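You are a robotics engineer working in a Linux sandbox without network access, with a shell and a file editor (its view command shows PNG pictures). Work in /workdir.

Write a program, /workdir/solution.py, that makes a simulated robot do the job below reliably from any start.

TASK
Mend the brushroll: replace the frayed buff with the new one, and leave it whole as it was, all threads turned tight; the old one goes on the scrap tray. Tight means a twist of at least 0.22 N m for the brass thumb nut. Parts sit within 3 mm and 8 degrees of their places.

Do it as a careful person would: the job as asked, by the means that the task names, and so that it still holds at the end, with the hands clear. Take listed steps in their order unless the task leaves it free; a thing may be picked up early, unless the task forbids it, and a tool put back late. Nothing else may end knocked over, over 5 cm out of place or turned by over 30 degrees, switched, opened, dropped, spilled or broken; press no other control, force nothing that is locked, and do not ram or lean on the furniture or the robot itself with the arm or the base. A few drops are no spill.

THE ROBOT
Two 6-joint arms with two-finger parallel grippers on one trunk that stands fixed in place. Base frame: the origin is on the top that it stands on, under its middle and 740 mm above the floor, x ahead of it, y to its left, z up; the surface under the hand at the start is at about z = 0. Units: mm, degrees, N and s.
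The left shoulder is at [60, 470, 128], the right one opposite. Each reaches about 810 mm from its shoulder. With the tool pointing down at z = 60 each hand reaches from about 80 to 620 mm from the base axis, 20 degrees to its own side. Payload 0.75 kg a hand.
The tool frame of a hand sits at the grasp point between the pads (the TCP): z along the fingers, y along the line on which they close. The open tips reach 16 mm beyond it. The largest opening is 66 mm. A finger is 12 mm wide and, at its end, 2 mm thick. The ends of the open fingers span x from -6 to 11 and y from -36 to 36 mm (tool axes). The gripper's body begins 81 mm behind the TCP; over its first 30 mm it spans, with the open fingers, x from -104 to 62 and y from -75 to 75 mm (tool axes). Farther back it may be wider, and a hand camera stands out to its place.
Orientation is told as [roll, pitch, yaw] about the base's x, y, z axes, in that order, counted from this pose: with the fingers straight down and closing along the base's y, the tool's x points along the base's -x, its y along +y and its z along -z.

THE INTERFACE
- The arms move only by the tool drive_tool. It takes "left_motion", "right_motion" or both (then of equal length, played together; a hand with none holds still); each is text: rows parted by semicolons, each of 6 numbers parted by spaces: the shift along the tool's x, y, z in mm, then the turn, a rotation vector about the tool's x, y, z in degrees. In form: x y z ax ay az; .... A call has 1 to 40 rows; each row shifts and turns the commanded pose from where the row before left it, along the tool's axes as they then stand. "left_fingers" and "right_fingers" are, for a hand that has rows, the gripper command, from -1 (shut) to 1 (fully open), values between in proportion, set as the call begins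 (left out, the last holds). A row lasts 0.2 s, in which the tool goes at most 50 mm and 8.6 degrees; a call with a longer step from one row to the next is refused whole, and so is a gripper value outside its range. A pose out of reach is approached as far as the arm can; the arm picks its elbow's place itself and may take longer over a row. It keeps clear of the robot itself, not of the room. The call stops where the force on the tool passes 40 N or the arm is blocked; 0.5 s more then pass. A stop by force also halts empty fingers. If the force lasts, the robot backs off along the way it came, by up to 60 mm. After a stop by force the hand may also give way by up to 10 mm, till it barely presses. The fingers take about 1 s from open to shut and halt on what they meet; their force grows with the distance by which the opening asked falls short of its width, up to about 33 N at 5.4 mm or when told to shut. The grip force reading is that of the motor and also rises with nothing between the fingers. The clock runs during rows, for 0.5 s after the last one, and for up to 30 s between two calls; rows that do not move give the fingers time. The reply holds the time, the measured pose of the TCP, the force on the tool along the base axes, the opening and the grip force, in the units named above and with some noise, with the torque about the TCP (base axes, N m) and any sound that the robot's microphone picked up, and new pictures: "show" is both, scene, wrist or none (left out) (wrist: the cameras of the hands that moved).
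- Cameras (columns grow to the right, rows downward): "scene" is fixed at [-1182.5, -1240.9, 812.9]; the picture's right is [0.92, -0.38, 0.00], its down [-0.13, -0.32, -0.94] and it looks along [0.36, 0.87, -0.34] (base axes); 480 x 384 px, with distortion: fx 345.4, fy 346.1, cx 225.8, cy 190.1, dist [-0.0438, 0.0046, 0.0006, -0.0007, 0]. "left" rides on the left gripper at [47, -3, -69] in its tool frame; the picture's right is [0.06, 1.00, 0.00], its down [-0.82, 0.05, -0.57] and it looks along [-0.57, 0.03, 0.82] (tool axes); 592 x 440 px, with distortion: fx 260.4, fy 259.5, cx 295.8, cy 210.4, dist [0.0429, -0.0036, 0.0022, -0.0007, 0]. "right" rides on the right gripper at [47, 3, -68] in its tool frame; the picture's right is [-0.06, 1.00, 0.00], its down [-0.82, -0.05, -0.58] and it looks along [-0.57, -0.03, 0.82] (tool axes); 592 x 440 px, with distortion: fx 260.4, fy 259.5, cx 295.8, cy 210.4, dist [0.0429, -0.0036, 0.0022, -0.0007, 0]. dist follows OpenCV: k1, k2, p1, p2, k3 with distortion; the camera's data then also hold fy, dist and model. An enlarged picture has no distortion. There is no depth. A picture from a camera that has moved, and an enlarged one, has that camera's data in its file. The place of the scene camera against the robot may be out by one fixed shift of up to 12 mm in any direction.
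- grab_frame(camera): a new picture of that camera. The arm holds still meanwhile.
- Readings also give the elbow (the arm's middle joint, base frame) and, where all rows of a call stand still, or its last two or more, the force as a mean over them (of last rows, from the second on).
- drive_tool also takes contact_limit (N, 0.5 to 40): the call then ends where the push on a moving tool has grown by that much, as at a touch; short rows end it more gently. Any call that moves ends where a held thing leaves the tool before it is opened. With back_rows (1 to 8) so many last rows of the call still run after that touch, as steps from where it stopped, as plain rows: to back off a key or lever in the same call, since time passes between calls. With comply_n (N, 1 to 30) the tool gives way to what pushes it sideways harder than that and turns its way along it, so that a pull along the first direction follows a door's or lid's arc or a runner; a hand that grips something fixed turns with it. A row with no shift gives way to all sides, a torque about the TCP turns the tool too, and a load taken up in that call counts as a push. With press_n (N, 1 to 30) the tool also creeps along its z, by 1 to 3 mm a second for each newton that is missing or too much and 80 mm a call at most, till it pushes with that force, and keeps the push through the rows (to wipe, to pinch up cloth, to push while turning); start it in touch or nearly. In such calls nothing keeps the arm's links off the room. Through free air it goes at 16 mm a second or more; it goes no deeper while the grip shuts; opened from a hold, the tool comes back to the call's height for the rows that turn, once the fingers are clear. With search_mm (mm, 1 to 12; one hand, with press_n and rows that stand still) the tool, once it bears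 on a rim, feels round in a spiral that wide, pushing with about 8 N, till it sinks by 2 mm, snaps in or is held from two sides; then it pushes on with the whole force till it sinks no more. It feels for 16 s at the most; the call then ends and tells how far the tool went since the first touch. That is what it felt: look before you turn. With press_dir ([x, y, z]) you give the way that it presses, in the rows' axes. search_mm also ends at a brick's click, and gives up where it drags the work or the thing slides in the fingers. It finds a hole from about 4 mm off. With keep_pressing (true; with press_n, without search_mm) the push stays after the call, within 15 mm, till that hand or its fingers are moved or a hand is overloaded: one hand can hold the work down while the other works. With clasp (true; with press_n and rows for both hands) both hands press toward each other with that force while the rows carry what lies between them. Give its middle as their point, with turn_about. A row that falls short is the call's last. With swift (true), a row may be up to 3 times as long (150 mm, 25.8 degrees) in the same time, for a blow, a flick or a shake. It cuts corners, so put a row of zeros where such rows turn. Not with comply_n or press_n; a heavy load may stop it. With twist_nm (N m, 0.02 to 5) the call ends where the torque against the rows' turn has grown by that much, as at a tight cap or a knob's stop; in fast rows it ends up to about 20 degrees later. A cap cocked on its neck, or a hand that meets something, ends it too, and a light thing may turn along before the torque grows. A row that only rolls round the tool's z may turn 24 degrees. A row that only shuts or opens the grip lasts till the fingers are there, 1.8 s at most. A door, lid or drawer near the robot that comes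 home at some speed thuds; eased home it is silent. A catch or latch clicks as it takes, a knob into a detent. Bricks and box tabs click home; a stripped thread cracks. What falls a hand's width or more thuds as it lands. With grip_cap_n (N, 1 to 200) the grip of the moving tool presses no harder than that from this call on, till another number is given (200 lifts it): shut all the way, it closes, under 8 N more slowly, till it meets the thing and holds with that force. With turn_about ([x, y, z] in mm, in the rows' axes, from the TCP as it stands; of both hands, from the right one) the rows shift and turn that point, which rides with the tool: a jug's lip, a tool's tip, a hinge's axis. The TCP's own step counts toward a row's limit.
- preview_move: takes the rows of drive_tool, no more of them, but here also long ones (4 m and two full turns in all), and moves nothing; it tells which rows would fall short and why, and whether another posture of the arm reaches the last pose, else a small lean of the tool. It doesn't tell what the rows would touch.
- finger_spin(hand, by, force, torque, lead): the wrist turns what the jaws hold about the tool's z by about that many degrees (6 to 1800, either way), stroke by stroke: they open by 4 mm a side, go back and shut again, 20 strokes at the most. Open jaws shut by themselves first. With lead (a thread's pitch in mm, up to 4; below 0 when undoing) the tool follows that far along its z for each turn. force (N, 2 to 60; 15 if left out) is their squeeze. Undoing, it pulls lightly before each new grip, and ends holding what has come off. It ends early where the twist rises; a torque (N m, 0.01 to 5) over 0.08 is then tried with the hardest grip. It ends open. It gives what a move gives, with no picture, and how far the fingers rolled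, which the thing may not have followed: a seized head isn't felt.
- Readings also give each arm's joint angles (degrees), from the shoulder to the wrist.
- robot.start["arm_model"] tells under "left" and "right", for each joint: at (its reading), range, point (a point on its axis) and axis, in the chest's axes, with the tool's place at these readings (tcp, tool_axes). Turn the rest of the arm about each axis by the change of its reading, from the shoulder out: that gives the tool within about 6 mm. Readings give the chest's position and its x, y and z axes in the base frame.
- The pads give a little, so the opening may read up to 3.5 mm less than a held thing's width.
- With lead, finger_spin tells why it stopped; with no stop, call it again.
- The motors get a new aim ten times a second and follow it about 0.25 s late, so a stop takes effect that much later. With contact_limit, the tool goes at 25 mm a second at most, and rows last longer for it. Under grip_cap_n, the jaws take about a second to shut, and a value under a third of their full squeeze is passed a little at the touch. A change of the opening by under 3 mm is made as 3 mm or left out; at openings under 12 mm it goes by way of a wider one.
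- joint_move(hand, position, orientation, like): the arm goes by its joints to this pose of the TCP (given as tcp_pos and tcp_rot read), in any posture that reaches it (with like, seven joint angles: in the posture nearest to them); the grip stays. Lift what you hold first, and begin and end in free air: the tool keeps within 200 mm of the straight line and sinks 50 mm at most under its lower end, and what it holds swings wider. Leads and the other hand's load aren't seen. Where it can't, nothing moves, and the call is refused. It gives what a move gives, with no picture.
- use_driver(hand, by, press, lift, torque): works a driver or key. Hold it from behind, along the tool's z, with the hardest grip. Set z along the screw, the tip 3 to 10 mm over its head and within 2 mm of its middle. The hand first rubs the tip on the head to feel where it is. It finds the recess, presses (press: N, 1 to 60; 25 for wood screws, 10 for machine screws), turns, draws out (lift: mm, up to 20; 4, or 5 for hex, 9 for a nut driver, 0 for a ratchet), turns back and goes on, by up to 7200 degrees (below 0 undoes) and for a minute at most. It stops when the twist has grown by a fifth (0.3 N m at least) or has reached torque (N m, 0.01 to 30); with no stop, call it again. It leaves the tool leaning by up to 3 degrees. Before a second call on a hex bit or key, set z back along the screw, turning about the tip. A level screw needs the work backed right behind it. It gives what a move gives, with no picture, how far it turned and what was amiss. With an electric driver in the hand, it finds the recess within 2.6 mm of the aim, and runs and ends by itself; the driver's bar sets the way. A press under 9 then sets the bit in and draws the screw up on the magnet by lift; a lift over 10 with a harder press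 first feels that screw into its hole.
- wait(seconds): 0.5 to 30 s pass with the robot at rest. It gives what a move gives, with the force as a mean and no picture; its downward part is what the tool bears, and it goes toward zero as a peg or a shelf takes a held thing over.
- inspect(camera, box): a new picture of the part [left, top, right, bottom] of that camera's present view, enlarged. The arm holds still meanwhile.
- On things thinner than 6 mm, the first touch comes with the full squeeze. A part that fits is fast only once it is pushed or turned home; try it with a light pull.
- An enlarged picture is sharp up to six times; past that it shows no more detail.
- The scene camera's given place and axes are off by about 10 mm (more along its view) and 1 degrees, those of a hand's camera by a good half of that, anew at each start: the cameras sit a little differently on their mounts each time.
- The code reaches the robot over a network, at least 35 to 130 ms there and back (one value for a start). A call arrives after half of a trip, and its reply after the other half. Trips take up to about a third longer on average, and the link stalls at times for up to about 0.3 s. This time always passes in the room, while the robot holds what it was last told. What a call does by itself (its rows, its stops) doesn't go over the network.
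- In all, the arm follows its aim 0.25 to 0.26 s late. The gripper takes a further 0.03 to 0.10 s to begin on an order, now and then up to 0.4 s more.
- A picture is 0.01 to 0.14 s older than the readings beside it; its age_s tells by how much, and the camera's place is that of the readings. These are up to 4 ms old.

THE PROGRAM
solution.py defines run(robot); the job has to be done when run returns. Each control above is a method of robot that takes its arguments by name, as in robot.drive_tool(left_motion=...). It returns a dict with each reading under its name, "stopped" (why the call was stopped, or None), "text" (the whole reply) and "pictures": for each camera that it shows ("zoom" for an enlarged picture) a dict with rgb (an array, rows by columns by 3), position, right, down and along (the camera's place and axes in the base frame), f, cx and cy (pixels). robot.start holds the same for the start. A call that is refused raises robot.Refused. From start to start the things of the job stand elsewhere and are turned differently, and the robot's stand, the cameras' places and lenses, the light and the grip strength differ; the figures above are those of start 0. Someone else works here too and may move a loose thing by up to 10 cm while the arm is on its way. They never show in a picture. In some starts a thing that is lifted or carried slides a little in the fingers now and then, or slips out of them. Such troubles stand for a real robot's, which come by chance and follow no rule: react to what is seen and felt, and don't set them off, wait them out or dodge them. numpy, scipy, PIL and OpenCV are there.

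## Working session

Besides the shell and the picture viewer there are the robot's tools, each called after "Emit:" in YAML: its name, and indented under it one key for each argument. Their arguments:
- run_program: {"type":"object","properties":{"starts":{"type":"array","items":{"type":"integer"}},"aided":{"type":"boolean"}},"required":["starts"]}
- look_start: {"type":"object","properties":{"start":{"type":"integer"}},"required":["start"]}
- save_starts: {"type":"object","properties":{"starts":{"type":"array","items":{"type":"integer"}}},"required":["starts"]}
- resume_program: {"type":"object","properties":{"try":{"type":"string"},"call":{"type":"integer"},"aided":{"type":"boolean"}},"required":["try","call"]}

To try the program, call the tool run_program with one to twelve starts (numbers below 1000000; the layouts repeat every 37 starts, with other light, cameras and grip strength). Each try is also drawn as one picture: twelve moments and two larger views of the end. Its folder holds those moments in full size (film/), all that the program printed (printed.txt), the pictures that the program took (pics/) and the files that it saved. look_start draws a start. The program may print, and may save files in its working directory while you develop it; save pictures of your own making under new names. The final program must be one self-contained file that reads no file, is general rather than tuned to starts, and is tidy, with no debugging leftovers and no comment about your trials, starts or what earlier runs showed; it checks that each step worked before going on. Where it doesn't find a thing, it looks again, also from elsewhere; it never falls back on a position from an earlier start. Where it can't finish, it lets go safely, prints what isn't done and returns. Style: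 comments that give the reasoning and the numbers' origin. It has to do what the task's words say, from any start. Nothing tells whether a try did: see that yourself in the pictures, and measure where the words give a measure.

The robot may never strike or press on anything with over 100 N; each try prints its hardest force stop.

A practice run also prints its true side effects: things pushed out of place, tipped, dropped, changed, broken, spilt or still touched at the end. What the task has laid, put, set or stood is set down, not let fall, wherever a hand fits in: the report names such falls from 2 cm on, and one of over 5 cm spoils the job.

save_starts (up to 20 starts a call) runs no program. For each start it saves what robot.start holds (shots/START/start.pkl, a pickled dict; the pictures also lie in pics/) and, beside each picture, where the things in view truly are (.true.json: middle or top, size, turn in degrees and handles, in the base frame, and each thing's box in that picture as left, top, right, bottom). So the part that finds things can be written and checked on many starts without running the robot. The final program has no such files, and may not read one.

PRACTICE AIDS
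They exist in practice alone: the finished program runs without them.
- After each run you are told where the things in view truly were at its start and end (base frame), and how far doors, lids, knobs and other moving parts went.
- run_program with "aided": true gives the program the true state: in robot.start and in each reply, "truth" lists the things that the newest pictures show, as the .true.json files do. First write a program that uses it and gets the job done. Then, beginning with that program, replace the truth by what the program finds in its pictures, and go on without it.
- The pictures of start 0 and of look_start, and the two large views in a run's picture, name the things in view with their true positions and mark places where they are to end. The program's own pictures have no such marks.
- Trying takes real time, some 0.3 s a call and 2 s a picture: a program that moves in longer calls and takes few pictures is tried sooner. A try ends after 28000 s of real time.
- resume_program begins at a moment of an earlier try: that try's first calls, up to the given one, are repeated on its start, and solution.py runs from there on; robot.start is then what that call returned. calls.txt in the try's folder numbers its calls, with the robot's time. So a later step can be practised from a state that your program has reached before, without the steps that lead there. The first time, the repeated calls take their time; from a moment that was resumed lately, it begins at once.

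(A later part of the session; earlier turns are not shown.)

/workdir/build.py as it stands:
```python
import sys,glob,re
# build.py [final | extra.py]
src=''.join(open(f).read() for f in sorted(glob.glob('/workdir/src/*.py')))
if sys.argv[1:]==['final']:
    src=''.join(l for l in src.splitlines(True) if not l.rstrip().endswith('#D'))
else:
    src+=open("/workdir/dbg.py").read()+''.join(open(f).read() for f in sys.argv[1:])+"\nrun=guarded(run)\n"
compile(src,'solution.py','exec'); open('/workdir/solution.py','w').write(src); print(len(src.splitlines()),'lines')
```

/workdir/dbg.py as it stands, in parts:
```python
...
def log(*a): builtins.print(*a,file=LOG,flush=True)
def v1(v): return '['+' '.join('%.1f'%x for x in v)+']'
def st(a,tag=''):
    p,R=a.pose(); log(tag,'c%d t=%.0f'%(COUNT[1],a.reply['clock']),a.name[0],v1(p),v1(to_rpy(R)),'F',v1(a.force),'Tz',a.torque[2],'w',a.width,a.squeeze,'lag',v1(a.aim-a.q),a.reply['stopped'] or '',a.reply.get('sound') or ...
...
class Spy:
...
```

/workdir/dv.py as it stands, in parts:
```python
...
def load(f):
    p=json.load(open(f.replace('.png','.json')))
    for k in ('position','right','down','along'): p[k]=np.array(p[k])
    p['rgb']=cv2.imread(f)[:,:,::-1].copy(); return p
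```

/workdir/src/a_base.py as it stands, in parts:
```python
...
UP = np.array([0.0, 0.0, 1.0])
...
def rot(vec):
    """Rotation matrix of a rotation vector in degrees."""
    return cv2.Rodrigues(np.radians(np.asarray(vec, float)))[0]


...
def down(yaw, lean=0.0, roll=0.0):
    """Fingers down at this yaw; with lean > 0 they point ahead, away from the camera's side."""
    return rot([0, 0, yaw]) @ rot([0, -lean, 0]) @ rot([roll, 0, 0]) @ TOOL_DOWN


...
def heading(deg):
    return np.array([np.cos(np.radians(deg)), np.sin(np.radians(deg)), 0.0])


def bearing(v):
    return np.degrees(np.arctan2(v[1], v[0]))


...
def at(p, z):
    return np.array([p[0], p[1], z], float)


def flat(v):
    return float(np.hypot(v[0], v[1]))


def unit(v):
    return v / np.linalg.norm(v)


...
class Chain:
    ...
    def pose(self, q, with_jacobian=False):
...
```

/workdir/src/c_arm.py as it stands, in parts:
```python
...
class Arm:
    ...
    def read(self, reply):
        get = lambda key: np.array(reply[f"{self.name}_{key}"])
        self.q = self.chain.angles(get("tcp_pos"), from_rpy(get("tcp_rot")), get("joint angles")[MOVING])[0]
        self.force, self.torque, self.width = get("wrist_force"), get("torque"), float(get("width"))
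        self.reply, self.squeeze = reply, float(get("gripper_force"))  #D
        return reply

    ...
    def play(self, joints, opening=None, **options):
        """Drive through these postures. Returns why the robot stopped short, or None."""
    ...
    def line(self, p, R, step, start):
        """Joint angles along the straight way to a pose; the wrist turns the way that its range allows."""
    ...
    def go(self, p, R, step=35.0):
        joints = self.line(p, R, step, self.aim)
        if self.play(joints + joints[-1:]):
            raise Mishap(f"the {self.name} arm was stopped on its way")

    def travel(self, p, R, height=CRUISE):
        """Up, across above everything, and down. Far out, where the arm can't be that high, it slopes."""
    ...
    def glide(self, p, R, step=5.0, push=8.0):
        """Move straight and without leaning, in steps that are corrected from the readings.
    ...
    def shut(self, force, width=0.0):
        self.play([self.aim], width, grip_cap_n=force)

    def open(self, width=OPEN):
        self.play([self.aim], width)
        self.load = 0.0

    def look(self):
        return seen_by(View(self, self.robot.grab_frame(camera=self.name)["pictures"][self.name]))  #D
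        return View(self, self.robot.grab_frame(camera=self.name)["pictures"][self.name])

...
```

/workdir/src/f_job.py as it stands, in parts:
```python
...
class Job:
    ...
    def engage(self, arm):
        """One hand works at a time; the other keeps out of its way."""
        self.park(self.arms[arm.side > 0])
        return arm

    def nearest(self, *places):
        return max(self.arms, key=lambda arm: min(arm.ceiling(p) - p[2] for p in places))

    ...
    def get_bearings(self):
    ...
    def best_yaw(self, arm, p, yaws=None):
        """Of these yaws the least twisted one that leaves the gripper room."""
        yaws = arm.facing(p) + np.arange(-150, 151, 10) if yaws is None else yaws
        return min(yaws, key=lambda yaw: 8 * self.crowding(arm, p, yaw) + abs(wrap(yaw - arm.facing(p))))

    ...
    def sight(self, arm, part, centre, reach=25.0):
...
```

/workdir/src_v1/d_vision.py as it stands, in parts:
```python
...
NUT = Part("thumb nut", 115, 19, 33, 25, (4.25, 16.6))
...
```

```bash
cd /workdir && ./lg 027_start30 'glide\|settled\|TRUE [tcfs]\|TRUE brass' | sed -n '/SEE/,/drag c71/p' | sed 's/Tz.*//; s/\.0//g'; python - <<'E'
import pickle
f=open('/workdir/runs/027_start30/replies.pkl','rb')
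for k in range(68):
    r=pickle.load(f)
    if k>=45 and 'left_tcp_pos' in r: print(k,r['clock'],r['left_tcp_pos'],r['left_tcp_rot'],r['left_wrist_force'],r['left_width'])
    if k==49: print(r['text'][:300])
E
```

```text
 SEE sight v017 thumb nut [220.1 94.7 136.9] n [-0. 02 1. ] share 0.91 score 0.85 side -38.7
===== [18, 38]
 TRUE brushroll stand [225, 92, 67] -63 2
held c47 t=106 l [221 93.1 63.8] [-0.4 0.1 15] F [0.2 -2.4 2.7] 
##### [18, 47]
 TRUE brushroll stand [224, 96, 68] -63 2
 TRUE buff [235, 58, 12] -90 7
 TRUE brushroll stand [221, 104, 67] -63 2
 TRUE buff [233, 65, 12] -91 7
 TRUE brushroll stand [221, 106, 68] -63 1
 TRUE buff [232, 66, 11] -91 7
 TRUE brushroll stand [221, 107, 68] -63 2
 TRUE buff [233, 65, 11] -91 6
 TRUE brushroll stand [221, 108, 67] -63 1
 TRUE buff [233, 64, 11] -91 7
drag c53 t=144 l [216.5 108.4 63.5] [1.1 -0.1 14.8] F [-2.4 5.5 3.7] 
REL ([221, 108, 67], -63, 1) ([233, 64, 11], -91, 7) 45.6
 TRUE brushroll stand [222, 109, 67] -63 2
 TRUE buff [236, 63, 11] -91 6
 TRUE brushroll stand [225, 109, 67] -62 2
 TRUE buff [238, 62, 10] -90 4
 TRUE brushroll stand [228, 109, 68] -60 3
 TRUE buff [240, 62, 10] -88 3
 TRUE brushroll stand [230, 110, 69] -58 3
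 TRUE buff [241, 63, 10] -86 3
drag c59 t=180 l [225 109.8 64.6] [0.5 -0.7 15.4] F [1.2 4.5 5.2] 
REL ([230, 110, 69], -58, 3) ([241, 63, 10], -86, 3) 48.3
 TRUE brushroll stand [231, 110, 69] -57 4
 TRUE buff [242, 63, 9] -85 2
 TRUE brushroll stand [231, 108, 79] -56 6
 TRUE buff [242, 60, 8] -84 1
 TRUE brushroll stand [231, 106, 78] -56 6
 TRUE buff [242, 59, 8] -84 0
 TRUE buff [242, 58, 8] -84 0
drag c65 t=215 l [225.1 105 74.1] [-1.1 -0.6 15.5] F [-0.9 3.8 9.7] 
REL ([231, 106, 78], -56, 6) ([242, 58, 8], -84, 0) 49.2
 TRUE brushroll stand [232, 107, 78] -56 7
 TRUE buff [242, 57, 8] -84 0
 TRUE brushroll stand [232, 107, 78] -55 7
 TRUE buff [242, 56, 8] -84 0
 TRUE brushroll stand [232, 107, 77] -55 7
 TRUE buff [242, 54, 8] -85 0
 TRUE brushroll stand [232, 107, 77] -55 8
 TRUE buff [242, 53, 8] -85 0
drag c71 t=251 l [225.1 105 73.1] [-1 -0.6 15.5] F [-0.4 3.7 8.5] 
45 103.4 [221.2, 89.8, 79.2] [-1.3, 1.4, 14.7] [0.1, -0.2, 1.4] 66.0
46 104.4 [221.1, 90.3, 65.9] [-1.2, 1.4, 14.8] [-0.2, -0.6, 1.3] 66.0
47 105.8 [220.9, 88.2, 64.7] [-1.7, 1.6, 14.9] [0.2, -2.4, 2.7] 53.1
48 109.0 [219.3, 92.4, 64.8] [-2.1, 1.4, 14.8] [2.7, -10.5, -1.7] 53.1
49 117.8 [217.0, 100.1, 64.8] [-0.9, 1.3, 14.6] [-2.6, 1.6, 4.2] 53.1
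clock: 117.8
left_tcp_pos: [217.0, 100.1, 64.8]
left_tcp_rot: [-0.9, 1.3, 14.6]
left_wrist_force: [-2.6, 1.6, 4.2]
left_mean force: [0.24, -2.95, 1.09]
left_torque: [-0.17, 0.02, 0.03]
left_width: 53.1
left_gripper_force: 18.5
left_joint angles: [66.3, 14.7, 0.0, 102.9, 1.7, 61.8, 80.1]
left_elbow: 
50 126.3 [216.3, 102.4, 64.9] [-0.5, 1.3, 14.6] [-2.3, 4.7, 1.7] 53.1
51 134.9 [216.1, 102.9, 64.7] [-0.3, 1.4, 14.7] [-4.3, 5.9, 4.7] 53.1
52 143.5 [216.2, 103.4, 64.3] [-0.2, 1.4, 14.7] [-3.5, 5.5, 5.5] 53.2
53 144.3 [216.2, 103.4, 64.3] [-0.2, 1.4, 14.7] [-2.4, 5.5, 3.7] 53.2
55 153.1 [218.1, 104.2, 64.1] [-0.2, 1.3, 15.0] [-1.8, 4.8, 7.2] 53.2
56 161.7 [220.9, 103.8, 64.4] [-0.6, 1.1, 15.3] [-1.5, 4.0, 4.6] 53.2
57 170.3 [223.4, 104.3, 64.7] [-0.8, 0.9, 15.4] [0.7, 4.1, 5.8] 53.2
58 178.9 [224.6, 104.9, 65.3] [-0.8, 0.8, 15.3] [0.9, 3.7, 5.2] 52.9
59 179.7 [224.8, 104.9, 65.4] [-0.8, 0.8, 15.3] [1.2, 4.5, 5.2] 52.9
61 188.4 [224.8, 105.1, 66.1] [-0.6, 0.9, 15.4] [0.3, 4.6, 1.9] 52.6
62 197.1 [225.1, 102.1, 75.3] [-2.1, 1.0, 15.6] [-0.1, 6.8, 14.4] 52.6
63 205.7 [225.4, 100.4, 75.2] [-2.4, 0.9, 15.5] [0.2, 3.6, 12.0] 52.6
64 214.3 [224.9, 100.1, 75.0] [-2.4, 0.9, 15.4] [0.2, 3.5, 10.1] 52.6
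65 215.1 [224.9, 100.1, 75.0] [-2.4, 0.9, 15.4] [-0.9, 3.8, 9.7] 52.6
67 224.1 [225.3, 100.4, 74.5] [-2.3, 0.8, 15.3] [-1.3, 4.5, 10.5] 52.6
```

```bash
cd /workdir && cat > e16.py <<'E'
def rel(robot):
    s=robot.last['brushroll stand']; b=robot.last.get('buff')
    return (s, b, round(flat(np.array(s[0])-b[0]),1) if b else None)
def run(robot):
    robot=Spy(robot); j=Job(robot); j.get_bearings()
    a=j.engage(j.nearest(j.axis)); b=j.arms[a.side>0]
    f=j.sight(a,NUT,at(j.axis,NUT.top),30); ax=at(f.centre,0); a.look()
    log('=====',COUNT)
    yaw=j.best_yaw(a,at(ax,100)); R=down(yaw)
    a.travel(at(ax,160),R); a.glide(at(ax,100),R,15); a.shut(20); st(a,'held')
    log('#####',COUNT)
    for k in range(1,16):
        a.read(robot.wait(seconds=30)); a.look(); log('REL',k*30,*rel(robot),v1(a.force))
    a.open(); a.glide(at(a.pose()[0],170),R,20); a.look(); log('REL',*rel(robot))
    for k in range(2):
        a.read(robot.wait(seconds=30)); a.look(); log('REL',k*30,*rel(robot),v1(a.force))
E
python build.py e16.py
```

```text
1066 lines
```

Emit:
run_program:
  starts: [22,26,11]
  aided: true

```text
start 22: the program ran to its end; ended at 617 s after 85 calls; force stops 0; side effects: none; picture: runs/028_start22/film.png
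truly, at the start (base frame, mm): brushroll stand middle [251.0, 100.0, 67.0], turned -93.0 degrees; black bristle ring middle [250.0, 100.0, 42.0], turned -93.0 degrees; black bristle ring middle [251.0, 100.0, 60.0], turned -93.0 degrees; tan bristle ring middle [252.0, 100.0, 96.0], turned -93.0 degrees; clamping flange middle [252.0, 99.0, 111.0], turned -93.0 degrees; brass thumb nut middle [252.0, 99.0, 126.0], turned -93.0 degrees; frayed buff middle [251.0, 100.0, 78.0], turned -93.0 degrees; scrap tray middle [240.0, -256.0, 12.0], turned -41.0 degrees; brushroll leaflet middle [506.0, 110.0, 133.0], turned -98.0 degrees; forest cut-out middle [408.0, 401.0, 58.0], turned -96.0 degrees; fir cut-out middle [327.0, 440.0, 59.0], turned -96.0 degrees; moose cut-out middle [237.0, 398.0, 41.0], turned -96.0 degrees; gift box leaflet middle [492.0, -359.0, 133.0], turned 84.0 degrees; green gift box right front ear middle [651.0, -146.0, 2.0], turned to -0.0 degrees (shut 90.0, open 0.0); flameless candle middle [442.0, 568.0, 23.0], turned -96.0 degrees; green gift box right side middle [639.0, -248.0, 2.0], turned to 0.0 degrees (shut 90.0, open 0.0)
truly, at the end (base frame, mm): brushroll stand middle [233.0, 96.0, 68.0], turned -80.0 degrees; black bristle ring middle [233.0, 97.0, 43.0], turned -83.0 degrees; black bristle ring middle [233.0, 97.0, 61.0], turned -84.0 degrees; tan bristle ring middle [232.0, 95.0, 97.0], turned -85.0 degrees; clamping flange middle [232.0, 95.0, 112.0], turned -80.0 degrees; brass thumb nut middle [232.0, 94.0, 127.0], turned -80.0 degrees; frayed buff middle [232.0, 96.0, 79.0], turned -78.0 degrees; scrap tray middle [240.0, -256.0, 12.0], turned -41.0 degrees; brushroll leaflet middle [506.0, 110.0, 133.0], turned -98.0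 degrees; shortbread middle [280.0, -490.0, 10.0], turned -11.0 degrees; gift box leaflet middle [492.0, -359.0, 133.0], turned 84.0 degrees; forest cut-out middle [408.0, 401.0, 58.0], turned -96.0 degrees; fir cut-out middle [327.0, 440.0, 59.0], turned -96.0 degrees
truly, parts that move: green gift box right front ear turns from 90 (shut) to 0 (open) degrees: -0 at the start, -0 to -0 on the way, -0 at the end; green gift box right side turns from 90 (shut) to 0 (open) degrees: 0 at the start, 0 to 0 on the way, 0 at the end

start 26: the program ran to its end; ended at 613 s after 83 calls; force stops 0; side effects: none; picture: runs/028_start26/film.png
truly, at the start (base frame, mm): brushroll stand middle [321.0, 9.0, 66.0], turned -99.0 degrees; black bristle ring middle [321.0, 9.0, 41.0], turned -99.0 degrees; black bristle ring middle [321.0, 9.0, 59.0], turned -99.0 degrees; tan bristle ring middle [321.0, 9.0, 95.0], turned -99.0 degrees; clamping flange middle [321.0, 9.0, 110.0], turned -99.0 degrees; brass thumb nut middle [321.0, 8.0, 125.0], turned -99.0 degrees; frayed buff middle [321.0, 9.0, 77.0], turned -99.0 degrees; scrap tray middle [216.0, -197.0, 12.0], turned 151.0 degrees; brushroll leaflet middle [554.0, 185.0, 133.0], turned -86.0 degrees; gift box leaflet middle [552.0, -294.0, 133.0], turned 90.0 degrees; moose cut-out middle [207.0, 426.0, 41.0], turned -90.0 degrees; forest cut-out middle [377.0, 450.0, 58.0], turned -90.0 degrees; shortbread middle [357.0, -450.0, 10.0], turned -4.0 degrees; green gift box right side middle [684.0, -166.0, 2.0], turned to 0.0 degrees (shut 90.0, open 0.0)
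truly, at the end (base frame, mm): brushroll stand middle [322.0, 8.0, 83.0], turned -103.0 degrees; black bristle ring middle [322.0, 8.0, 58.0], turned -103.0 degrees; black bristle ring middle [322.0, 8.0, 76.0], turned -104.0 degrees; tan bristle ring middle [322.0, 7.0, 112.0], turned -102.0 degrees; clamping flange middle [322.0, 7.0, 127.0], turned -102.0 degrees; brass thumb nut middle [322.0, 7.0, 142.0], turned -103.0 degrees; frayed buff middle [322.0, 8.0, 94.0], turned -105.0 degrees; scrap tray middle [216.0, -197.0, 12.0], turned 151.0 degrees; brushroll leaflet middle [554.0, 185.0, 133.0], turned -86.0 degrees; shortbread middle [357.0, -450.0, 10.0], turned -4.0 degrees; gift box leaflet middle [552.0, -294.0, 133.0], turned 90.0 degrees
truly, parts that move: green gift box right side turns from 90 (shut) to 0 (open) degrees: 0 at the start, 0 to 0 on the way, 0 at the end

start 11: the program ran to its end; ended at 610 s after 84 calls; force stops 0; side effects: none; picture: runs/028_start11/film.png
truly, at the start (base frame, mm): brushroll stand middle [249.0, 141.0, 66.0], turned -102.0 degrees; scrap tray middle [188.0, -167.0, 12.0], turned 176.0 degrees; forest cut-out middle [422.0, 405.0, 58.0], turned -96.0 degrees; fir cut-out middle [340.0, 444.0, 59.0], turned -96.0 degrees; moose cut-out middle [251.0, 400.0, 41.0], turned -96.0 degrees; brushroll leaflet middle [533.0, 101.0, 133.0], turned -91.0 degrees; shortbread middle [306.0, -488.0, 10.0], turned -11.0 degrees; gift box leaflet middle [517.0, -353.0, 133.0], turned 84.0 degrees; flameless candle middle [454.0, 573.0, 23.0], turned -96.0 degrees; slotted scene base middle [327.0, 616.0, 15.0], turned -96.0 degrees; forest scene leaflet middle [610.0, 588.0, 133.0],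 turned -96.0 degrees
truly, at the end (base frame, mm): brushroll stand middle [251.0, 142.0, 75.0], turned -105.0 degrees; black bristle ring middle [248.0, 145.0, 51.0], turned -105.0 degrees; black bristle ring middle [250.0, 143.0, 69.0], turned -105.0 degrees; tan bristle ring middle [253.0, 139.0, 104.0], turned -105.0 degrees; clamping flange middle [255.0, 137.0, 119.0], turned -104.0 degrees; brass thumb nut middle [256.0, 134.0, 134.0], turned -105.0 degrees; frayed buff middle [252.0, 141.0, 86.0], turned -105.0 degrees; scrap tray middle [188.0, -167.0, 12.0], turned 176.0 degrees; brushroll leaflet middle [533.0, 101.0, 133.0], turned -91.0 degrees; moose cut-out middle [251.0, 400.0, 41.0], turned -96.0 degrees; shortbread middle [306.0, -488.0, 10.0], turned -11.0 degrees; fir cut-out middle [340.0, 444.0, 59.0], turned -96.0 degrees; gift box leaflet middle [517.0, -353.0, 133.0], turned 84.0 degrees
```

```bash
cd /workdir; for s in 22 26 11; do grep "REL\|##\|==" runs/028_start$s/log.txt | sed 's/\.0//g; s/[(),]//g; s/REL//'; done
```

```text
===== [18 38]
##### [18 45]
 30 [251 100 67] -92 2 None None [0.3 -1.9 1.1]
 60 [250 99 67] -92 2 None None [-0.6 -0.8 2.6]
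 90 [251 99 67] -91 2 None None [0 -1.5 6.1]
 120 [251 99 67] -90 2 None None [-0.4 -0.2 2.1]
 150 [251 99 67] -90 2 None None [0.6 -0.7 0.5]
 180 [250 99 67] -89 2 None None [0.5 -1.4 0.1]
 210 [250 100 67] -89 2 None None [-0.7 -1.3 0.1]
 240 [248 99 67] -87 2 None None [-1.6 0 3.8]
 270 [246 99 67] -86 2 None None [-1.5 -0.7 7.3]
 300 [244 98 67] -85 2 None None [-2.7 -0.7 3.3]
 330 [242 98 67] -84 2 None None [-3.5 -0.7 6.8]
 360 [241 97 67] -83 2 None None [-5.5 0.3 4.5]
 390 [240 97 67] -82 2 None None [-4.3 -1.6 5.6]
 420 [240 98 68] -81 2 None None [-4.4 -0.7 5.5]
 450 [239 97 68] -82 3 None None [-3.8 -2.9 5.2]
 [233 96 68] -80 2 None None
 0 [233 96 68] -80 2 None None [0.8 -0.7 -1.4]
 30 [233 96 68] -80 2 None None [0 -0.8 -1.9]
===== [18 38]
##### [18 44]
 30 [322 11 67] -100 1 [299 48 11] -73 4 43.6 [0.2 -0.5 0.1]
 60 [322 11 67] -100 1 [299 48 11] -73 4 43.6 [-0.3 1 0.6]
 90 [321 12 67] -100 1 [299 48 11] -73 4 42.2 [0.6 1.1 0]
 120 [321 12 67] -100 2 [299 48 11] -73 4 42.2 [-1.7 1.3 0.9]
 150 [321 11 67] -101 2 [299 48 11] -73 4 43 [-0.3 2.5 0.6]
 180 [321 12 67] -101 2 [299 48 11] -73 4 42.2 [-0.3 1.6 -0.1]
 210 [321 11 67] -101 2 [299 48 11] -73 4 43 [0.3 1.7 0.7]
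 240 [321 11 68] -101 3 [299 48 11] -73 4 43 [0.2 -0.9 1.3]
 270 [321 11 68] -101 3 [299 48 11] -73 4 43 [-0.7 0.1 0.6]
 300 [320 11 69] -100 4 [299 48 11] -73 4 42.5 [0.3 -1.3 0.2]
 330 [321 10 82] -101 5 [299 48 11] -73 4 43.9 [-1.8 1.9 9.9]
 360 [322 9 83] -102 1 [299 48 11] -73 4 45.3 [0 0.6 7.9]
 390 [322 8 83] -103 1 [299 48 11] -73 4 46.1 [-0.3 1.4 7.7]
 420 [322 8 83] -103 1 [299 48 11] -73 4 46.1 [-1.3 1.2 4.7]
 450 [322 8 83] -103 1 [299 48 11] -73 4 46.1 [0.9 1.3 5.3]
 [322 8 83] -103 1 [299 48 11] -73 4 46.1
 0 [322 8 83] -103 1 [299 48 11] -73 4 46.1 [-4.5 7.1 -2.6]
 30 [322 8 83] -103 1 [299 48 11] -73 4 46.1 [-5 6.6 -3.2]
===== [18 38]
##### [18 44]
 30 [250 141 67] -102 2 [215 175 10] -96 3 48.8 [1.3 -1.5 4.5]
 60 [251 140 67] -102 2 [217 175 10] -95 4 48.8 [2.1 -2 4.3]
 90 [251 141 67] -102 2 [217 175 11] -95 4 48.1 [0.7 -1.3 0.7]
 120 [251 140 67] -102 1 [217 175 11] -94 4 48.8 [0.5 -2.5 3.7]
 150 [250 140 67] -102 2 [220 174 10] -93 4 45.3 [1.1 -2.8 3.7]
 180 [248 140 68] -100 3 [225 172 10] -94 3 39.4 [-0.7 -2.2 4.8]
 210 [250 137 78] -102 9 [227 175 9] -95 0 44.4 [2.4 -5.3 9.1]
 240 [250 138 78] -104 13 [225 181 9] -98 0 49.7 [1.6 -3.4 7.5]
 270 [250 141 77] -104 11 [222 186 8] -98 0 53 [-0.4 -0.6 6.9]
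 300 [250 142 77] -105 11 [220 190 8] -98 0 56.6 [-0.8 -0.4 5]
 330 [250 142 76] -105 10 [217 193 9] -98 0 60.7 [0.5 0.3 4.5]
 360 [250 142 76] -105 10 [215 196 9] -97 1 64.4 [0.3 1 4.6]
 390 [250 142 76] -105 10 [213 199 9] -97 1 68 [0.7 0.9 3.7]
 420 [250 142 75] -105 9 [211 202 9] -97 1 71.6 [1 -0.3 2.4]
 450 [250 142 75] -105 9 [209 204 9] -97 1 74.3 [0 0.6 3.1]
 [251 142 75] -105 9 [209 204 9] -97 1 74.9
 0 [251 142 75] -105 9 [209 204 9] -97 1 74.9 [0.6 0.4 -2.2]
 30 [251 142 75] -105 9 [209 204 9] -97 1 74.9 [-0.3 0.5 -3.1]
```

```bash
cd /workdir && ls -ld --time-style=full-iso runs/02[3-8]* | awk '{print $7,$9}'; ls -l --time-style=full-iso runs/028_start26/ | awk '{print $7,$9}' | sed -n '2,12p;28,45p'; head -60 runs/028_start26/calls.txt | tail -16 | cut -c1-120
```

```text
23:04:46.689415742 runs/023_start2
23:17:31.373447995 runs/024_start1
23:18:43.485451037 runs/024_start3
23:17:49.073448742 runs/024_start5
23:28:07.797474838 runs/024_start6
23:33:30.973488469 runs/025_start0
23:34:21.457490599 runs/025_start2
23:35:36.185493751 runs/025_start22
23:40:36.549506420 runs/026_start0
23:41:51.397509576 runs/026_start22
23:41:56.313509784 runs/026_start30
00:35:58.281646525 runs/027_start30
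01:34:52.309795584 runs/028_start11
02:16:56.913902068 runs/028_start22
01:49:03.197831473 runs/028_start26
00:00:00.000000000 calls.txt
01:49:03.157831471 film
00:00:00.000000000 film.png
01:48:47.741535204 log.txt
01:48:47.721291540 pics
00:42:12.404863389 printed.txt
01:48:47.733830821 replies.pkl
00:42:12.080317246 solution.py
00:43:25.164758430 v001.pkl
00:43:25.166136761 v002.pkl
00:43:25.167277572 v003.pkl
00:48:37.953247654 v019.pkl
00:53:10.068675356 v020.pkl
00:57:47.949003461 v021.pkl
01:02:25.979630034 v022.pkl
01:07:03.372039881 v023.pkl
01:12:07.143195795 v024.pkl
01:17:24.536758412 v025.pkl
01:22:07.962583604 v026.pkl
01:27:07.609025297 v027.pkl
01:32:00.251000701 v028.pkl
01:36:12.902666432 v029.pkl
01:39:28.918719523 v030.pkl
01:42:27.634816981 v031.pkl
01:45:16.307709695 v032.pkl
01:47:57.556108809 v033.pkl
01:48:06.906423087 v034.pkl
01:48:26.483778129 v035.pkl
01:48:47.741535204 v036.pkl
45 117.8 s wait
46 117.9 s grab_frame
47 148.5 s wait
48 148.6 s grab_frame
49 179.2 s wait
50 179.3 s grab_frame
51 209.9 s wait
52 210.0 s grab_frame
53 240.6 s wait
54 240.7 s grab_frame
55 271.3 s wait
56 271.4 s grab_frame
57 302.0 s wait
58 302.1 s grab_frame
59 332.6 s wait
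60 332.7 s grab_frame
```

```bash
cd /workdir && cat > elib.py <<'E'
DIRS={(241,79):(13,63),(341,73):(-56,4),(251,100):(-2,1),(226,92):(10,-38),(188,-56):(40,78),(321,9):(-22,39),(249,141):(-34,34)}
def rel(robot):
    s=robot.last['brushroll stand']; b=robot.last.get('buff'); n=robot.last['brass thumb nut']
    return (s, np.array(n[0][:2])-s[0][:2], b, round(flat(np.array(s[0])-b[0]),1) if b else None)
def begin(robot):
    robot=Spy(robot); j=Job(robot); j.get_bearings()
    a=j.engage(j.nearest(j.axis)); b=j.arms[a.side>0]
    f=j.sight(a,NUT,at(j.axis,NUT.top),30); ax=at(f.centre,0); a.look()
    c=robot.last['brushroll stand'][0]; k,d=min(DIRS.items(),key=lambda kv:flat(np.array(kv[0])-c[:2]))
    if flat(np.array(k)-c[:2])>5: d=(np.array(robot.last['buff'][0])-c)[:2] if 'buff' in robot.last else -f.normal[:2]
    d=unit(np.r_[d,0.]); log('=====',COUNT,d)
    return robot,j,a,b,ax,d
E
cat > e17.py <<'E'
def run(robot):
    robot,j,a,b,ax,d=begin(robot)
    yaw=j.best_yaw(a,at(ax,100),bearing(d)+np.array([90,270])); R=down(yaw); P=at(ax,66)
    a.travel(at(ax,160),R); a.glide(P,R,15); a.shut(30); st(a,'held')
    log('#####',COUNT)
    def path(poses):
        js=[a.aim]
        for p,M in poses: js+=a.line(p,M,12,js[-1])
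        a.play(js[1:])
    def rep(tag): a.go(P,R); a.look(); log('REL',tag,a.reply['clock'],*rel(robot),v1(a.force),v1(a.pose()[0]),time.strftime('%T'))
    path([(P,down(yaw+t)) for t in (35,-35,35,-35,0)]); rep('twist')
    path([(P+d*t,R) for t in (-30,30,-30,30,-30,30,0)]); rep('drag')
    path([(P+28*heading(t),R) for t in range(0,1080,30)]); rep('circle')
    for t in (0,90,180,270):
        e=heading(bearing(d)+t); piv=ax-72*e; T=rot(np.cross(e,UP)*14)
        path([(piv+T@(P-piv),T@R),(piv+T@(P-piv),T@R),(P-8*UP,R)]); rep('rock%d'%t)
    a.open(); a.go(at(a.pose()[0],170),R,20); a.look(); log('REL',*rel(robot))
E
python build.py elib.py e17.py
```

```text
1079 lines
```

Emit:
run_program:
  starts: [22,26,32]
  aided: true

```text
start 22: the program ran to its end; ended at 146 s after 72 calls; force stops 0; side effects: none; picture: runs/029_start22/film.png
truly, at the start (base frame, mm): brushroll stand middle [251.0, 100.0, 67.0], turned -93.0 degrees; black bristle ring middle [250.0, 100.0, 42.0], turned -93.0 degrees; black bristle ring middle [251.0, 100.0, 60.0], turned -93.0 degrees; tan bristle ring middle [252.0, 100.0, 96.0], turned -93.0 degrees; clamping flange middle [252.0, 99.0, 111.0], turned -93.0 degrees; brass thumb nut middle [252.0, 99.0, 126.0], turned -93.0 degrees; frayed buff middle [251.0, 100.0, 78.0], turned -93.0 degrees; scrap tray middle [240.0, -256.0, 12.0], turned -41.0 degrees; brushroll leaflet middle [506.0, 110.0, 133.0], turned -98.0 degrees; forest cut-out middle [408.0, 401.0, 58.0], turned -96.0 degrees; fir cut-out middle [327.0, 440.0, 59.0], turned -96.0 degrees; moose cut-out middle [237.0, 398.0, 41.0], turned -96.0 degrees; gift box leaflet middle [492.0, -359.0, 133.0], turned 84.0 degrees; green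 gift box right front ear middle [651.0, -146.0, 2.0], turned to -0.0 degrees (shut 90.0, open 0.0); flameless candle middle [442.0, 568.0, 23.0], turned -96.0 degrees; green gift box right side middle [639.0, -248.0, 2.0], turned to 0.0 degrees (shut 90.0, open 0.0)
truly, at the end (base frame, mm): brushroll stand middle [249.0, 100.0, 67.0], turned -67.0 degrees; black bristle ring middle [248.0, 100.0, 42.0], turned -70.0 degrees; black bristle ring middle [248.0, 100.0, 60.0], turned -71.0 degrees; tan bristle ring middle [249.0, 100.0, 96.0], turned -69.0 degrees; clamping flange middle [250.0, 100.0, 111.0], turned -69.0 degrees; brass thumb nut middle [251.0, 100.0, 127.0], turned -84.0 degrees; frayed buff middle [249.0, 100.0, 78.0], turned -69.0 degrees; scrap tray middle [240.0, -256.0, 12.0], turned -41.0 degrees; brushroll leaflet middle [506.0, 110.0, 133.0], turned -98.0 degrees; shortbread middle [280.0, -490.0, 10.0], turned -11.0 degrees; gift box leaflet middle [492.0, -359.0, 133.0], turned 84.0 degrees; forest cut-out middle [408.0, 401.0, 58.0], turned -96.0 degrees; fir cut-out middle [327.0, 440.0, 59.0], turned -96.0 degrees
truly, parts that move: green gift box right front ear turns from 90 (shut) to 0 (open) degrees: -0 at the start, -0 to -0 on the way, -0 at the end; green gift box right side turns from 90 (shut) to 0 (open) degrees: 0 at the start, 0 to 0 on the way, 0 at the end

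start 26: the program ran to its end; ended at 130 s after 59 calls; force stops 0; side effects: none; picture: runs/029_start26/film.png
truly, at the start (base frame, mm): brushroll stand middle [321.0, 9.0, 66.0], turned -99.0 degrees; black bristle ring middle [321.0, 9.0, 41.0], turned -99.0 degrees; black bristle ring middle [321.0, 9.0, 59.0], turned -99.0 degrees; tan bristle ring middle [321.0, 9.0, 95.0], turned -99.0 degrees; clamping flange middle [321.0, 9.0, 110.0], turned -99.0 degrees; brass thumb nut middle [321.0, 8.0, 125.0], turned -99.0 degrees; frayed buff middle [321.0, 9.0, 77.0], turned -99.0 degrees; scrap tray middle [216.0, -197.0, 12.0], turned 151.0 degrees; brushroll leaflet middle [554.0, 185.0, 133.0], turned -86.0 degrees; gift box leaflet middle [552.0, -294.0, 133.0], turned 90.0 degrees; moose cut-out middle [207.0, 426.0, 41.0], turned -90.0 degrees; forest cut-out middle [377.0, 450.0, 58.0], turned -90.0 degrees; shortbread middle [357.0, -450.0, 10.0], turned -4.0 degrees; green gift box right side middle [684.0, -166.0, 2.0], turned to 0.0 degrees (shut 90.0, open 0.0)
truly, at the end (base frame, mm): brushroll stand middle [302.0, 121.0, 67.0], turned -119.0 degrees; black bristle ring middle [302.0, 122.0, 42.0], turned -122.0 degrees; black bristle ring middle [302.0, 121.0, 60.0], turned -120.0 degrees; tan bristle ring middle [302.0, 120.0, 96.0], turned -124.0 degrees; clamping flange middle [302.0, 119.0, 111.0], turned -123.0 degrees; brass thumb nut middle [302.0, 119.0, 126.0], turned -133.0 degrees; frayed buff middle [302.0, 120.0, 78.0], turned -121.0 degrees; scrap tray middle [216.0, -197.0, 12.0], turned 151.0 degrees; brushroll leaflet middle [554.0, 185.0, 133.0], turned -86.0 degrees; shortbread middle [357.0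, -450.0, 10.0], turned -4.0 degrees; gift box leaflet middle [552.0, -294.0, 133.0], turned 90.0 degrees; moose cut-out middle [207.0, 426.0, 41.0], turned -90.0 degrees; forest cut-out middle [377.0, 450.0, 58.0], turned -90.0 degrees
truly, parts that move: green gift box right side turns from 90 (shut) to 0 (open) degrees: 0 at the start, 0 to 0 on the way, 0 at the end
CRASH Trouble("[341. -11.  81.] is out of the left arm's reach")

start 32: the program ran to its end; ended at 145 s after 72 calls; force stops 0; side effects: none; picture: runs/029_start32/film.png
truly, at the start (base frame, mm): brushroll stand middle [186.0, 164.0, 67.0], turned -67.0 degrees; black bristle ring middle [185.0, 165.0, 42.0], turned -67.0 degrees; tan bristle ring middle [186.0, 163.0, 96.0], turned -67.0 degrees; frayed buff middle [186.0, 163.0, 78.0], turned -67.0 degrees; scrap tray middle [206.0, -116.0, 12.0], turned 98.0 degrees; fir cut-out middle [286.0, 457.0, 59.0], turned -89.0 degrees; forest cut-out middle [371.0, 429.0, 58.0], turned -89.0 degrees; moose cut-out middle [202.0, 402.0, 41.0], turned -89.0 degrees; flameless candle middle [382.0, 599.0, 23.0], turned -89.0 degrees; shortbread middle [368.0, -472.0, 10.0], turned -3.0 degrees; forest scene leaflet middle [535.0, 633.0, 133.0], turned -89.0 degrees; slotted scene base middle [251.0, 626.0, 15.0], turned -89.0 degrees; gift box leaflet middle [560.0, -311.0, 133.0], turned 91.0 degrees; brushroll leaflet middle [488.0, 133.0, 133.0], turned -81.0 degrees
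truly, at the end (base frame, mm): brushroll stand middle [172.0, 166.0, 68.0], turned -75.0 degrees; black bristle ring middle [172.0, 167.0, 43.0], turned -75.0 degrees; black bristle ring middle [172.0, 166.0, 61.0], turned -75.0 degrees; tan bristle ring middle [172.0, 165.0, 97.0], turned -74.0 degrees; clamping flange middle [172.0, 164.0, 112.0], turned -74.0 degrees; brass thumb nut middle [172.0, 163.0, 128.0], turned -52.0 degrees; frayed buff middle [172.0, 166.0, 79.0], turned -74.0 degrees; scrap tray middle [206.0, -116.0, 12.0], turned 98.0 degrees; moose cut-out middle [202.0, 402.0, 41.0], turned -89.0 degrees; brushroll leaflet middle [488.0, 133.0, 133.0], turned -81.0 degrees; shortbread middle [368.0, -472.0, 10.0], turned -3.0 degrees; fir cut-out middle [286.0, 457.0, 59.0], turned -89.0 degrees; forest cut-out middle [371.0, 429.0, 58.0], turned -89.0 degrees; gift box leaflet middle [560.0, -311.0, 133.0], turned 91.0 degrees
```

```bash
cd /workdir; for s in 22 26 32; do grep "REL\|##\|==\|STOP" runs/029_start$s/log.txt | sed 's/\.0//g; s/[(),]//g; s/REL//'; done
```

```text
===== [18 38] [-0.89  0.45  0.  ]
##### [18 47]
 twist 103.9 [258 107 67] -80 2 [ 2. -1.] None None [-0.3 3 -0.2] [250.3 101.9 63.7] 02:23:47
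 drag 112.4 [245 113 67] -76 2 [ 1. -1.] None None [-8.8 13.8 -2.9] [236.9 107 61.7] 02:25:09
 circle 129.6 [252 95 68] -63 3 [2. 2.] None None [4.9 -13.6 0.4] [243.9 87.6 62.8] 02:27:24
 rock0 132.8 [251 101 67] -69 2 [2. 0.] None None [0 -5 1.3] [242.1 93.7 62] 02:27:47
 rock90 136.1 [252 105 67] -68 2 [2. 0.] None None [-2.8 -1.4 -2.1] [243 97.9 62.2] 02:28:11
 rock180 139.3 [249 105 67] -68 2 [ 2. -1.] None None [-5.1 4.2 -2.8] [240 98.7 62.1] 02:28:33
 rock270 142.7 [249 100 67] -67 2 [1. 0.] None None [-1.4 -4.3 2.7] [239.6 93.4 62.6] 02:29:02
 [249 100 67] -67 2 [2. 0.] None None
===== [18 38] [-0.49  0.87  0.  ]
##### [18 49]
STOPPED c50 t=103 l [319.4 -1.2 63.6] [0.7 0.3 42.3] F [-1.9 2.1 1.3] Tz -04 w 0 22.4 lag [0 0 0 0 0 0] stopped in row 26 left hand: the held thing left the tool; the commanded pose is now the measured one 
 twist 104.4 [343 39 67] -107 2 [ 1. -2.] [299 48 11] -73 4 44.9 [-4.8 -1.8 1.8] [317.9 -2.4 63] 02:23:18
 drag 112.7 [322 82 67] -112 2 [ 0. -2.] [299 48 11] -73 4 41 [-3.1 5.7 -0.8] [330.4 6.3 68.3] 02:24:07
 circle 129.7 [302 121 67] -119 2 [ 0. -2.] [299 48 11] -73 4 73.1 [4 -7.5 -0.2] [334.5 5.9 58.7] 02:24:58
===== [18 38] [-0.3   0.96  0.  ]
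##### [18 47]
 twist 103.3 [194 166 67] -74 2 [ 0. -2.] None None [1.7 2.3 -0.3] [192.6 167.1 62] 02:23:55
 drag 111.7 [186 178 67] -72 2 [ 0. -2.] None None [-8.7 24.9 13.1] [184.5 177.9 62.2] 02:25:14
 circle 128.6 [188 154 69] -73 2 [1. 2.] None None [1.6 -12.5 0.5] [186.9 154.1 63.7] 02:27:40
 rock0 131.5 [188 163 69] -73 1 [0. 0.] None None [-0.8 -1.5 3.3] [186.9 162.8 63.4] 02:28:02
 rock90 134.6 [189 161 68] -73 2 [ 1. -2.] None None [-1.1 -2.3 5.5] [187.8 162.1 62.8] 02:28:31
 rock180 137.5 [189 167 68] -73 3 [ 1. -3.] None None [-3.9 7.2 3.5] [186.8 167.3 62.8] 02:28:55
 rock270 140.6 [172 166 68] -74 2 [ 2. -2.] None None [-10.8 9.5 9.1] [172 166.4 62.3] 02:29:21
 [172 166 68] -75 3 [ 0. -3.] None None
```

```bash
cd /workdir && cat > e18.py <<'E'
def run(robot):
    robot,j,a,b,ax,d=begin(robot)
    yaw=j.best_yaw(a,at(ax,100),bearing(d)+np.array([90,270])); R=down(yaw); P=at(ax,152)
    def rep(tag): a.look(); log('REL',tag,a.reply['clock'],*rel(robot),v1(a.force),v1(a.pose()[0]),time.strftime('%T'))
    a.travel(at(ax,165),R); a.open(20); a.glide(P,R,5); 
    log('#####',COUNT)
    for f in (3,15,30,30,30,3,3):
        a.play([a.aim]*10,press_n=f); a.aim=a.q+a.lags.mean(0); rep('press %d'%f)
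E
python build.py elib.py e18.py
```

```text
1070 lines
```

Emit:
run_program:
  starts: [22,30,23]
  aided: true

```text
start 22: the program ran to its end; ended at 109 s after 57 calls; force stops 0; side effects: roll nut is still touched; picture: runs/030_start22/film.png
truly, at the start (base frame, mm): brushroll stand middle [251.0, 100.0, 67.0], turned -93.0 degrees; black bristle ring middle [250.0, 100.0, 42.0], turned -93.0 degrees; black bristle ring middle [251.0, 100.0, 60.0], turned -93.0 degrees; tan bristle ring middle [252.0, 100.0, 96.0], turned -93.0 degrees; clamping flange middle [252.0, 99.0, 111.0], turned -93.0 degrees; brass thumb nut middle [252.0, 99.0, 126.0], turned -93.0 degrees; frayed buff middle [251.0, 100.0, 78.0], turned -93.0 degrees; scrap tray middle [240.0, -256.0, 12.0], turned -41.0 degrees; brushroll leaflet middle [506.0, 110.0, 133.0], turned -98.0 degrees; forest cut-out middle [408.0, 401.0, 58.0], turned -96.0 degrees; fir cut-out middle [327.0, 440.0, 59.0], turned -96.0 degrees; moose cut-out middle [237.0, 398.0, 41.0], turned -96.0 degrees; gift box leaflet middle [492.0, -359.0, 133.0], turned 84.0 degrees; green gift box right front ear middle [651.0, -146.0, 2.0], turned to -0.0 degrees (shut 90.0, open 0.0); flameless candle middle [442.0, 568.0, 23.0], turned -96.0 degrees; green gift box right side middle [639.0, -248.0, 2.0], turned to 0.0 degrees (shut 90.0, open 0.0)
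truly, at the end (base frame, mm): brushroll stand middle [250.0, 98.0, 67.0], turned -91.0 degrees; black bristle ring middle [250.0, 98.0, 42.0], turned -91.0 degrees; black bristle ring middle [250.0, 98.0, 60.0], turned -91.0 degrees; tan bristle ring middle [251.0, 97.0, 96.0], turned -92.0 degrees; clamping flange middle [251.0, 97.0, 111.0], turned -92.0 degrees; brass thumb nut middle [252.0, 97.0, 126.0], turned -93.0 degrees; frayed buff middle [251.0, 98.0, 78.0], turned -92.0 degrees; scrap tray middle [240.0, -256.0, 12.0], turned -41.0 degrees; brushroll leaflet middle [506.0, 110.0, 133.0], turned -98.0 degrees; shortbread middle [280.0, -490.0, 10.0], turned -11.0 degrees; gift box leaflet middle [492.0, -359.0, 133.0], turned 84.0 degrees; forest cut-out middle [408.0, 401.0, 58.0], turned -96.0 degrees; fir cut-out middle [327.0, 440.0, 59.0], turned -96.0 degrees
truly, parts that move: green gift box right front ear turns from 90 (shut) to 0 (open) degrees: -0 at the start, -0 to -0 on the way, -0 at the end; green gift box right side turns from 90 (shut) to 0 (open) degrees: 0 at the start, 0 to 0 on the way, 0 at the end

start 30: the program ran to its end; ended at 107 s after 57 calls; force stops 0; side effects: roll nut is still touched; picture: runs/030_start30/film.png
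truly, at the start (base frame, mm): brushroll stand middle [226.0, 92.0, 67.0], turned -63.0 degrees; black bristle ring middle [226.0, 91.0, 43.0], turned -63.0 degrees; black bristle ring middle [226.0, 91.0, 61.0], turned -63.0 degrees; buff middle [236.0, 54.0, 12.0], turned -90.0 degrees; tan bristle ring middle [225.0, 93.0, 96.0], turned -63.0 degrees; clamping flange middle [225.0, 93.0, 111.0], turned -63.0 degrees; brass thumb nut middle [225.0, 94.0, 127.0], turned -63.0 degrees; frayed buff middle [225.0, 92.0, 79.0], turned -63.0 degrees; scrap tray middle [142.0, -122.0, 12.0], turned -20.0 degrees; forest cut-out middle [383.0, 333.0, 58.0], turned -90.0 degrees; fir cut-out middle [298.0, 363.0, 59.0], turned -90.0 degrees; brushroll leaflet middle [513.0, 48.0, 133.0], turned -91.0 degrees; flameless candle middle [398.0, 503.0, 23.0], turned -90.0 degrees; slotted scene base middle [268.0, 533.0, 15.0], turned -90.0 degrees; forest scene leaflet middle [552.0, 533.0, 133.0], turned -90.0 degrees
truly, at the end (base frame, mm): brushroll stand middle [225.0, 92.0, 67.0], turned -63.0 degrees; black bristle ring middle [225.0, 91.0, 43.0], turned -63.0 degrees; black bristle ring middle [225.0, 92.0, 61.0], turned -63.0 degrees; buff middle [235.0, 54.0, 12.0], turned -91.0 degrees; tan bristle ring middle [224.0, 93.0, 96.0], turned -63.0 degrees; clamping flange middle [224.0, 94.0, 111.0], turned -63.0 degrees; brass thumb nut middle [224.0, 95.0, 127.0], turned -63.0 degrees; frayed buff middle [225.0, 93.0, 78.0], turned -63.0 degrees; scrap tray middle [142.0, -122.0, 12.0], turned -20.0 degrees; moose cut-out middle [213.0, 311.0, 41.0], turned -90.0 degrees; brushroll leaflet middle [513.0, 48.0, 133.0], turned -91.0 degrees; fir cut-out middle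 [298.0, 363.0, 59.0], turned -90.0 degrees; forest cut-out middle [383.0, 333.0, 58.0], turned -90.0 degrees; shortbread middle [355.0, -567.0, 10.0], turned -5.0 degrees; gift box leaflet middle [552.0, -412.0, 133.0], turned 90.0 degrees

start 23: the program ran to its end; ended at 105 s after 56 calls; force stops 0; side effects: roll nut is still touched; picture: runs/030_start23/film.png
truly, at the start (base frame, mm): brushroll stand middle [244.0, 73.0, 67.0], turned -74.0 degrees; black bristle ring middle [244.0, 74.0, 42.0], turned -74.0 degrees; black bristle ring middle [244.0, 74.0, 60.0], turned -74.0 degrees; buff middle [238.0, 149.0, 11.0], turned -84.0 degrees; tan bristle ring middle [245.0, 73.0, 96.0], turned -74.0 degrees; clamping flange middle [245.0, 72.0, 111.0], turned -74.0 degrees; brass thumb nut middle [245.0, 72.0, 126.0], turned -74.0 degrees; frayed buff middle [245.0, 73.0, 78.0], turned -74.0 degrees; scrap tray middle [242.0, -175.0, 12.0], turned -18.0 degrees; forest cut-out middle [364.0, 395.0, 58.0], turned -93.0 degrees; fir cut-out middle [281.0, 429.0, 59.0], turned -93.0 degrees; brushroll leaflet middle [532.0, 124.0, 133.0], turned -87.0 degrees; moose cut-out middle [193.0, 381.0, 41.0], turned -93.0 degrees; gift box leaflet middle [496.0, -358.0, 133.0], turned 87.0 degrees; flameless candle middle [388.0, 564.0, 23.0], turned -93.0 degrees; forest scene leaflet middle [543.0, 586.0, 133.0], turned -93.0 degrees
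truly, at the end (base frame, mm): brushroll stand middle [238.0, 74.0, 69.0], turned -69.0 degrees; black bristle ring middle [237.0, 76.0, 44.0], turned -69.0 degrees; black bristle ring middle [238.0, 75.0, 62.0], turned -69.0 degrees; buff middle [232.0, 148.0, 10.0], turned -74.0 degrees; tan bristle ring middle [238.0, 72.0, 98.0], turned -69.0 degrees; clamping flange middle [239.0, 71.0, 113.0], turned -69.0 degrees; brass thumb nut middle [239.0, 70.0, 128.0], turned -72.0 degrees; frayed buff middle [238.0, 73.0, 80.0], turned -69.0 degrees; scrap tray middle [242.0, -175.0, 12.0], turned -18.0 degrees; brushroll leaflet middle [532.0, 124.0, 133.0], turned -87.0 degrees; shortbread middle [292.0, -503.0, 10.0], turned -8.0 degrees; moose cut-out middle [193.0, 381.0, 41.0], turned -93.0 degrees; gift box leaflet middle [496.0, -358.0, 133.0], turned 87.0 degrees; forest cut-out middle [364.0, 395.0, 58.0], turned -93.0 degrees; fir cut-out middle [281.0, 429.0, 59.0], turned -93.0 degrees
```

```bash
cd /workdir; cat > rl <<'E'
#!/bin/bash
for d in /workdir/runs/$1*; do echo $d; grep "REL\|##\|==\|STOP" $d/log.txt | sed 's/\.0\b//g; s/[(),]//g; s/REL//'; done
E
chmod +x rl; ./rl 030; python - <<'E'
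import pickle,cv2
i=pickle.load(open('/workdir/runs/026_start30/v025.pkl','rb'))['rgb'][::-1,::-1,::-1]
cv2.imwrite('/workdir/m1.png',cv2.resize((255*(i[120:300,140:420]/255.)**.6).astype('uint8'),None,fx=3,fy=3,interpolation=cv2.INTER_CUBIC))
E
```

```text
/workdir/runs/030_start22
===== [18 38] [-0.89  0.45  0.  ]
##### [18 43]
 press 3 91.9 [251 100 67] -93 2 [ 1. -1.] None None [-0.3 0 3.9] [246.5 96.7 151.1] 02:32:37
 press 15 94.7 [251 99 67] -93 2 [ 1. -1.] None None [-2.2 2.1 15.3] [247.3 95.7 151.2] 02:32:54
 press 30 97.5 [251 99 67] -92 2 [ 1. -1.] None None [-4.4 5.9 31.4] [247.3 95.2 151.4] 02:33:10
 press 30 100.3 [251 98 67] -92 2 [ 1. -1.] None None [-3.9 7.3 30.7] [247.5 95 151.4] 02:33:27
 press 30 103.1 [251 98 67] -92 2 [ 1. -1.] None None [-2.7 6.6 32.1] [247.6 94.1 151.4] 02:33:43
 press 3 106 [251 98 67] -92 2 [ 1. -1.] None None [-0.3 1 5.2] [247 96.3 151.1] 02:34:00
 press 3 108.8 [250 98 67] -91 2 [ 2. -1.] None None [0.2 0.6 2.8] [247.4 96.8 150.9] 02:34:17
/workdir/runs/030_start23
===== [18 38] [-0.08  1.    0.  ]
##### [18 42]
 press 3 88.7 [243 73 67] -73 2 [ 1. -2.] [237 149 11] -83 5 76.2 [1.3 -5.1 5.6] [248.3 66.5 151.5] 02:32:41
 press 15 91.3 [242 72 67] -72 2 [ 1. -1.] [236 148 11] -81 4 76.2 [-1.4 -1.9 17.2] [247.4 65.8 152.5] 02:32:54
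 press 30 94 [241 72 68] -71 2 [ 2. -2.] [235 147 11] -79 4 75.2 [-3.2 4.1 31.6] [246.6 65.2 153.1] 02:33:08
 press 30 96.6 [241 71 68] -70 3 [ 1. -2.] [234 147 10] -78 3 76.3 [-2.8 4.1 28.7] [246.1 64.7 153.3] 02:33:21
 press 30 99.2 [240 70 69] -70 3 [ 1. -3.] [235 145 10] -77 2 75.2 [-3.8 0.6 31.9] [245.4 61.8 154.2] 02:33:34
 press 3 101.8 [239 72 69] -70 4 [ 1. -4.] [234 147 10] -75 2 75.2 [-1.9 1.4 3.6] [245 67 154.1] 02:33:46
 press 3 104.5 [238 74 69] -69 4 [ 1. -4.] [232 148 10] -74 2 74.2 [-0.5 -1.5 7.5] [245.3 67.2 154] 02:34:00
/workdir/runs/030_start30
===== [18 38] [ 0.25 -0.97  0.  ]
##### [18 43]
 press 3 90.7 [225 93 67] -63 2 [-1.  2.] [236 55 12] -90 7 39.6 [0.8 -0.3 5.4] [219.8 95.6 151.8] 02:32:44
 press 15 93.4 [225 92 68] -63 1 [0. 1.] [236 54 12] -91 7 39.6 [0 2.3 18.1] [220.3 93.7 151.7] 02:33:02
 press 30 96 [225 91 68] -63 1 [0. 1.] [236 53 12] -91 6 39.6 [-2.5 6.3 30.9] [220.5 92.3 151.7] 02:33:19
 press 30 98.8 [225 91 67] -63 2 [0. 2.] [236 53 12] -91 7 39.6 [-3 8 32.1] [220.3 93.8 151.4] 02:33:35
 press 30 101.4 [226 90 67] -63 2 [-1.  2.] [236 52 12] -91 7 39.3 [-3.3 7.9 32.2] [220.5 93.4 151.3] 02:33:52
 press 3 104.2 [225 92 67] -63 2 [0. 2.] [236 53 12] -91 7 40.5 [-1.3 2.4 6.7] [219 96.7 151.8] 02:34:09
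 press 3 106.9 [225 92 67] -63 2 [-1.  3.] [235 54 12] -91 7 39.3 [-2.5 4.9 3.4] [218.6 98.1 151.8] 02:34:26
```

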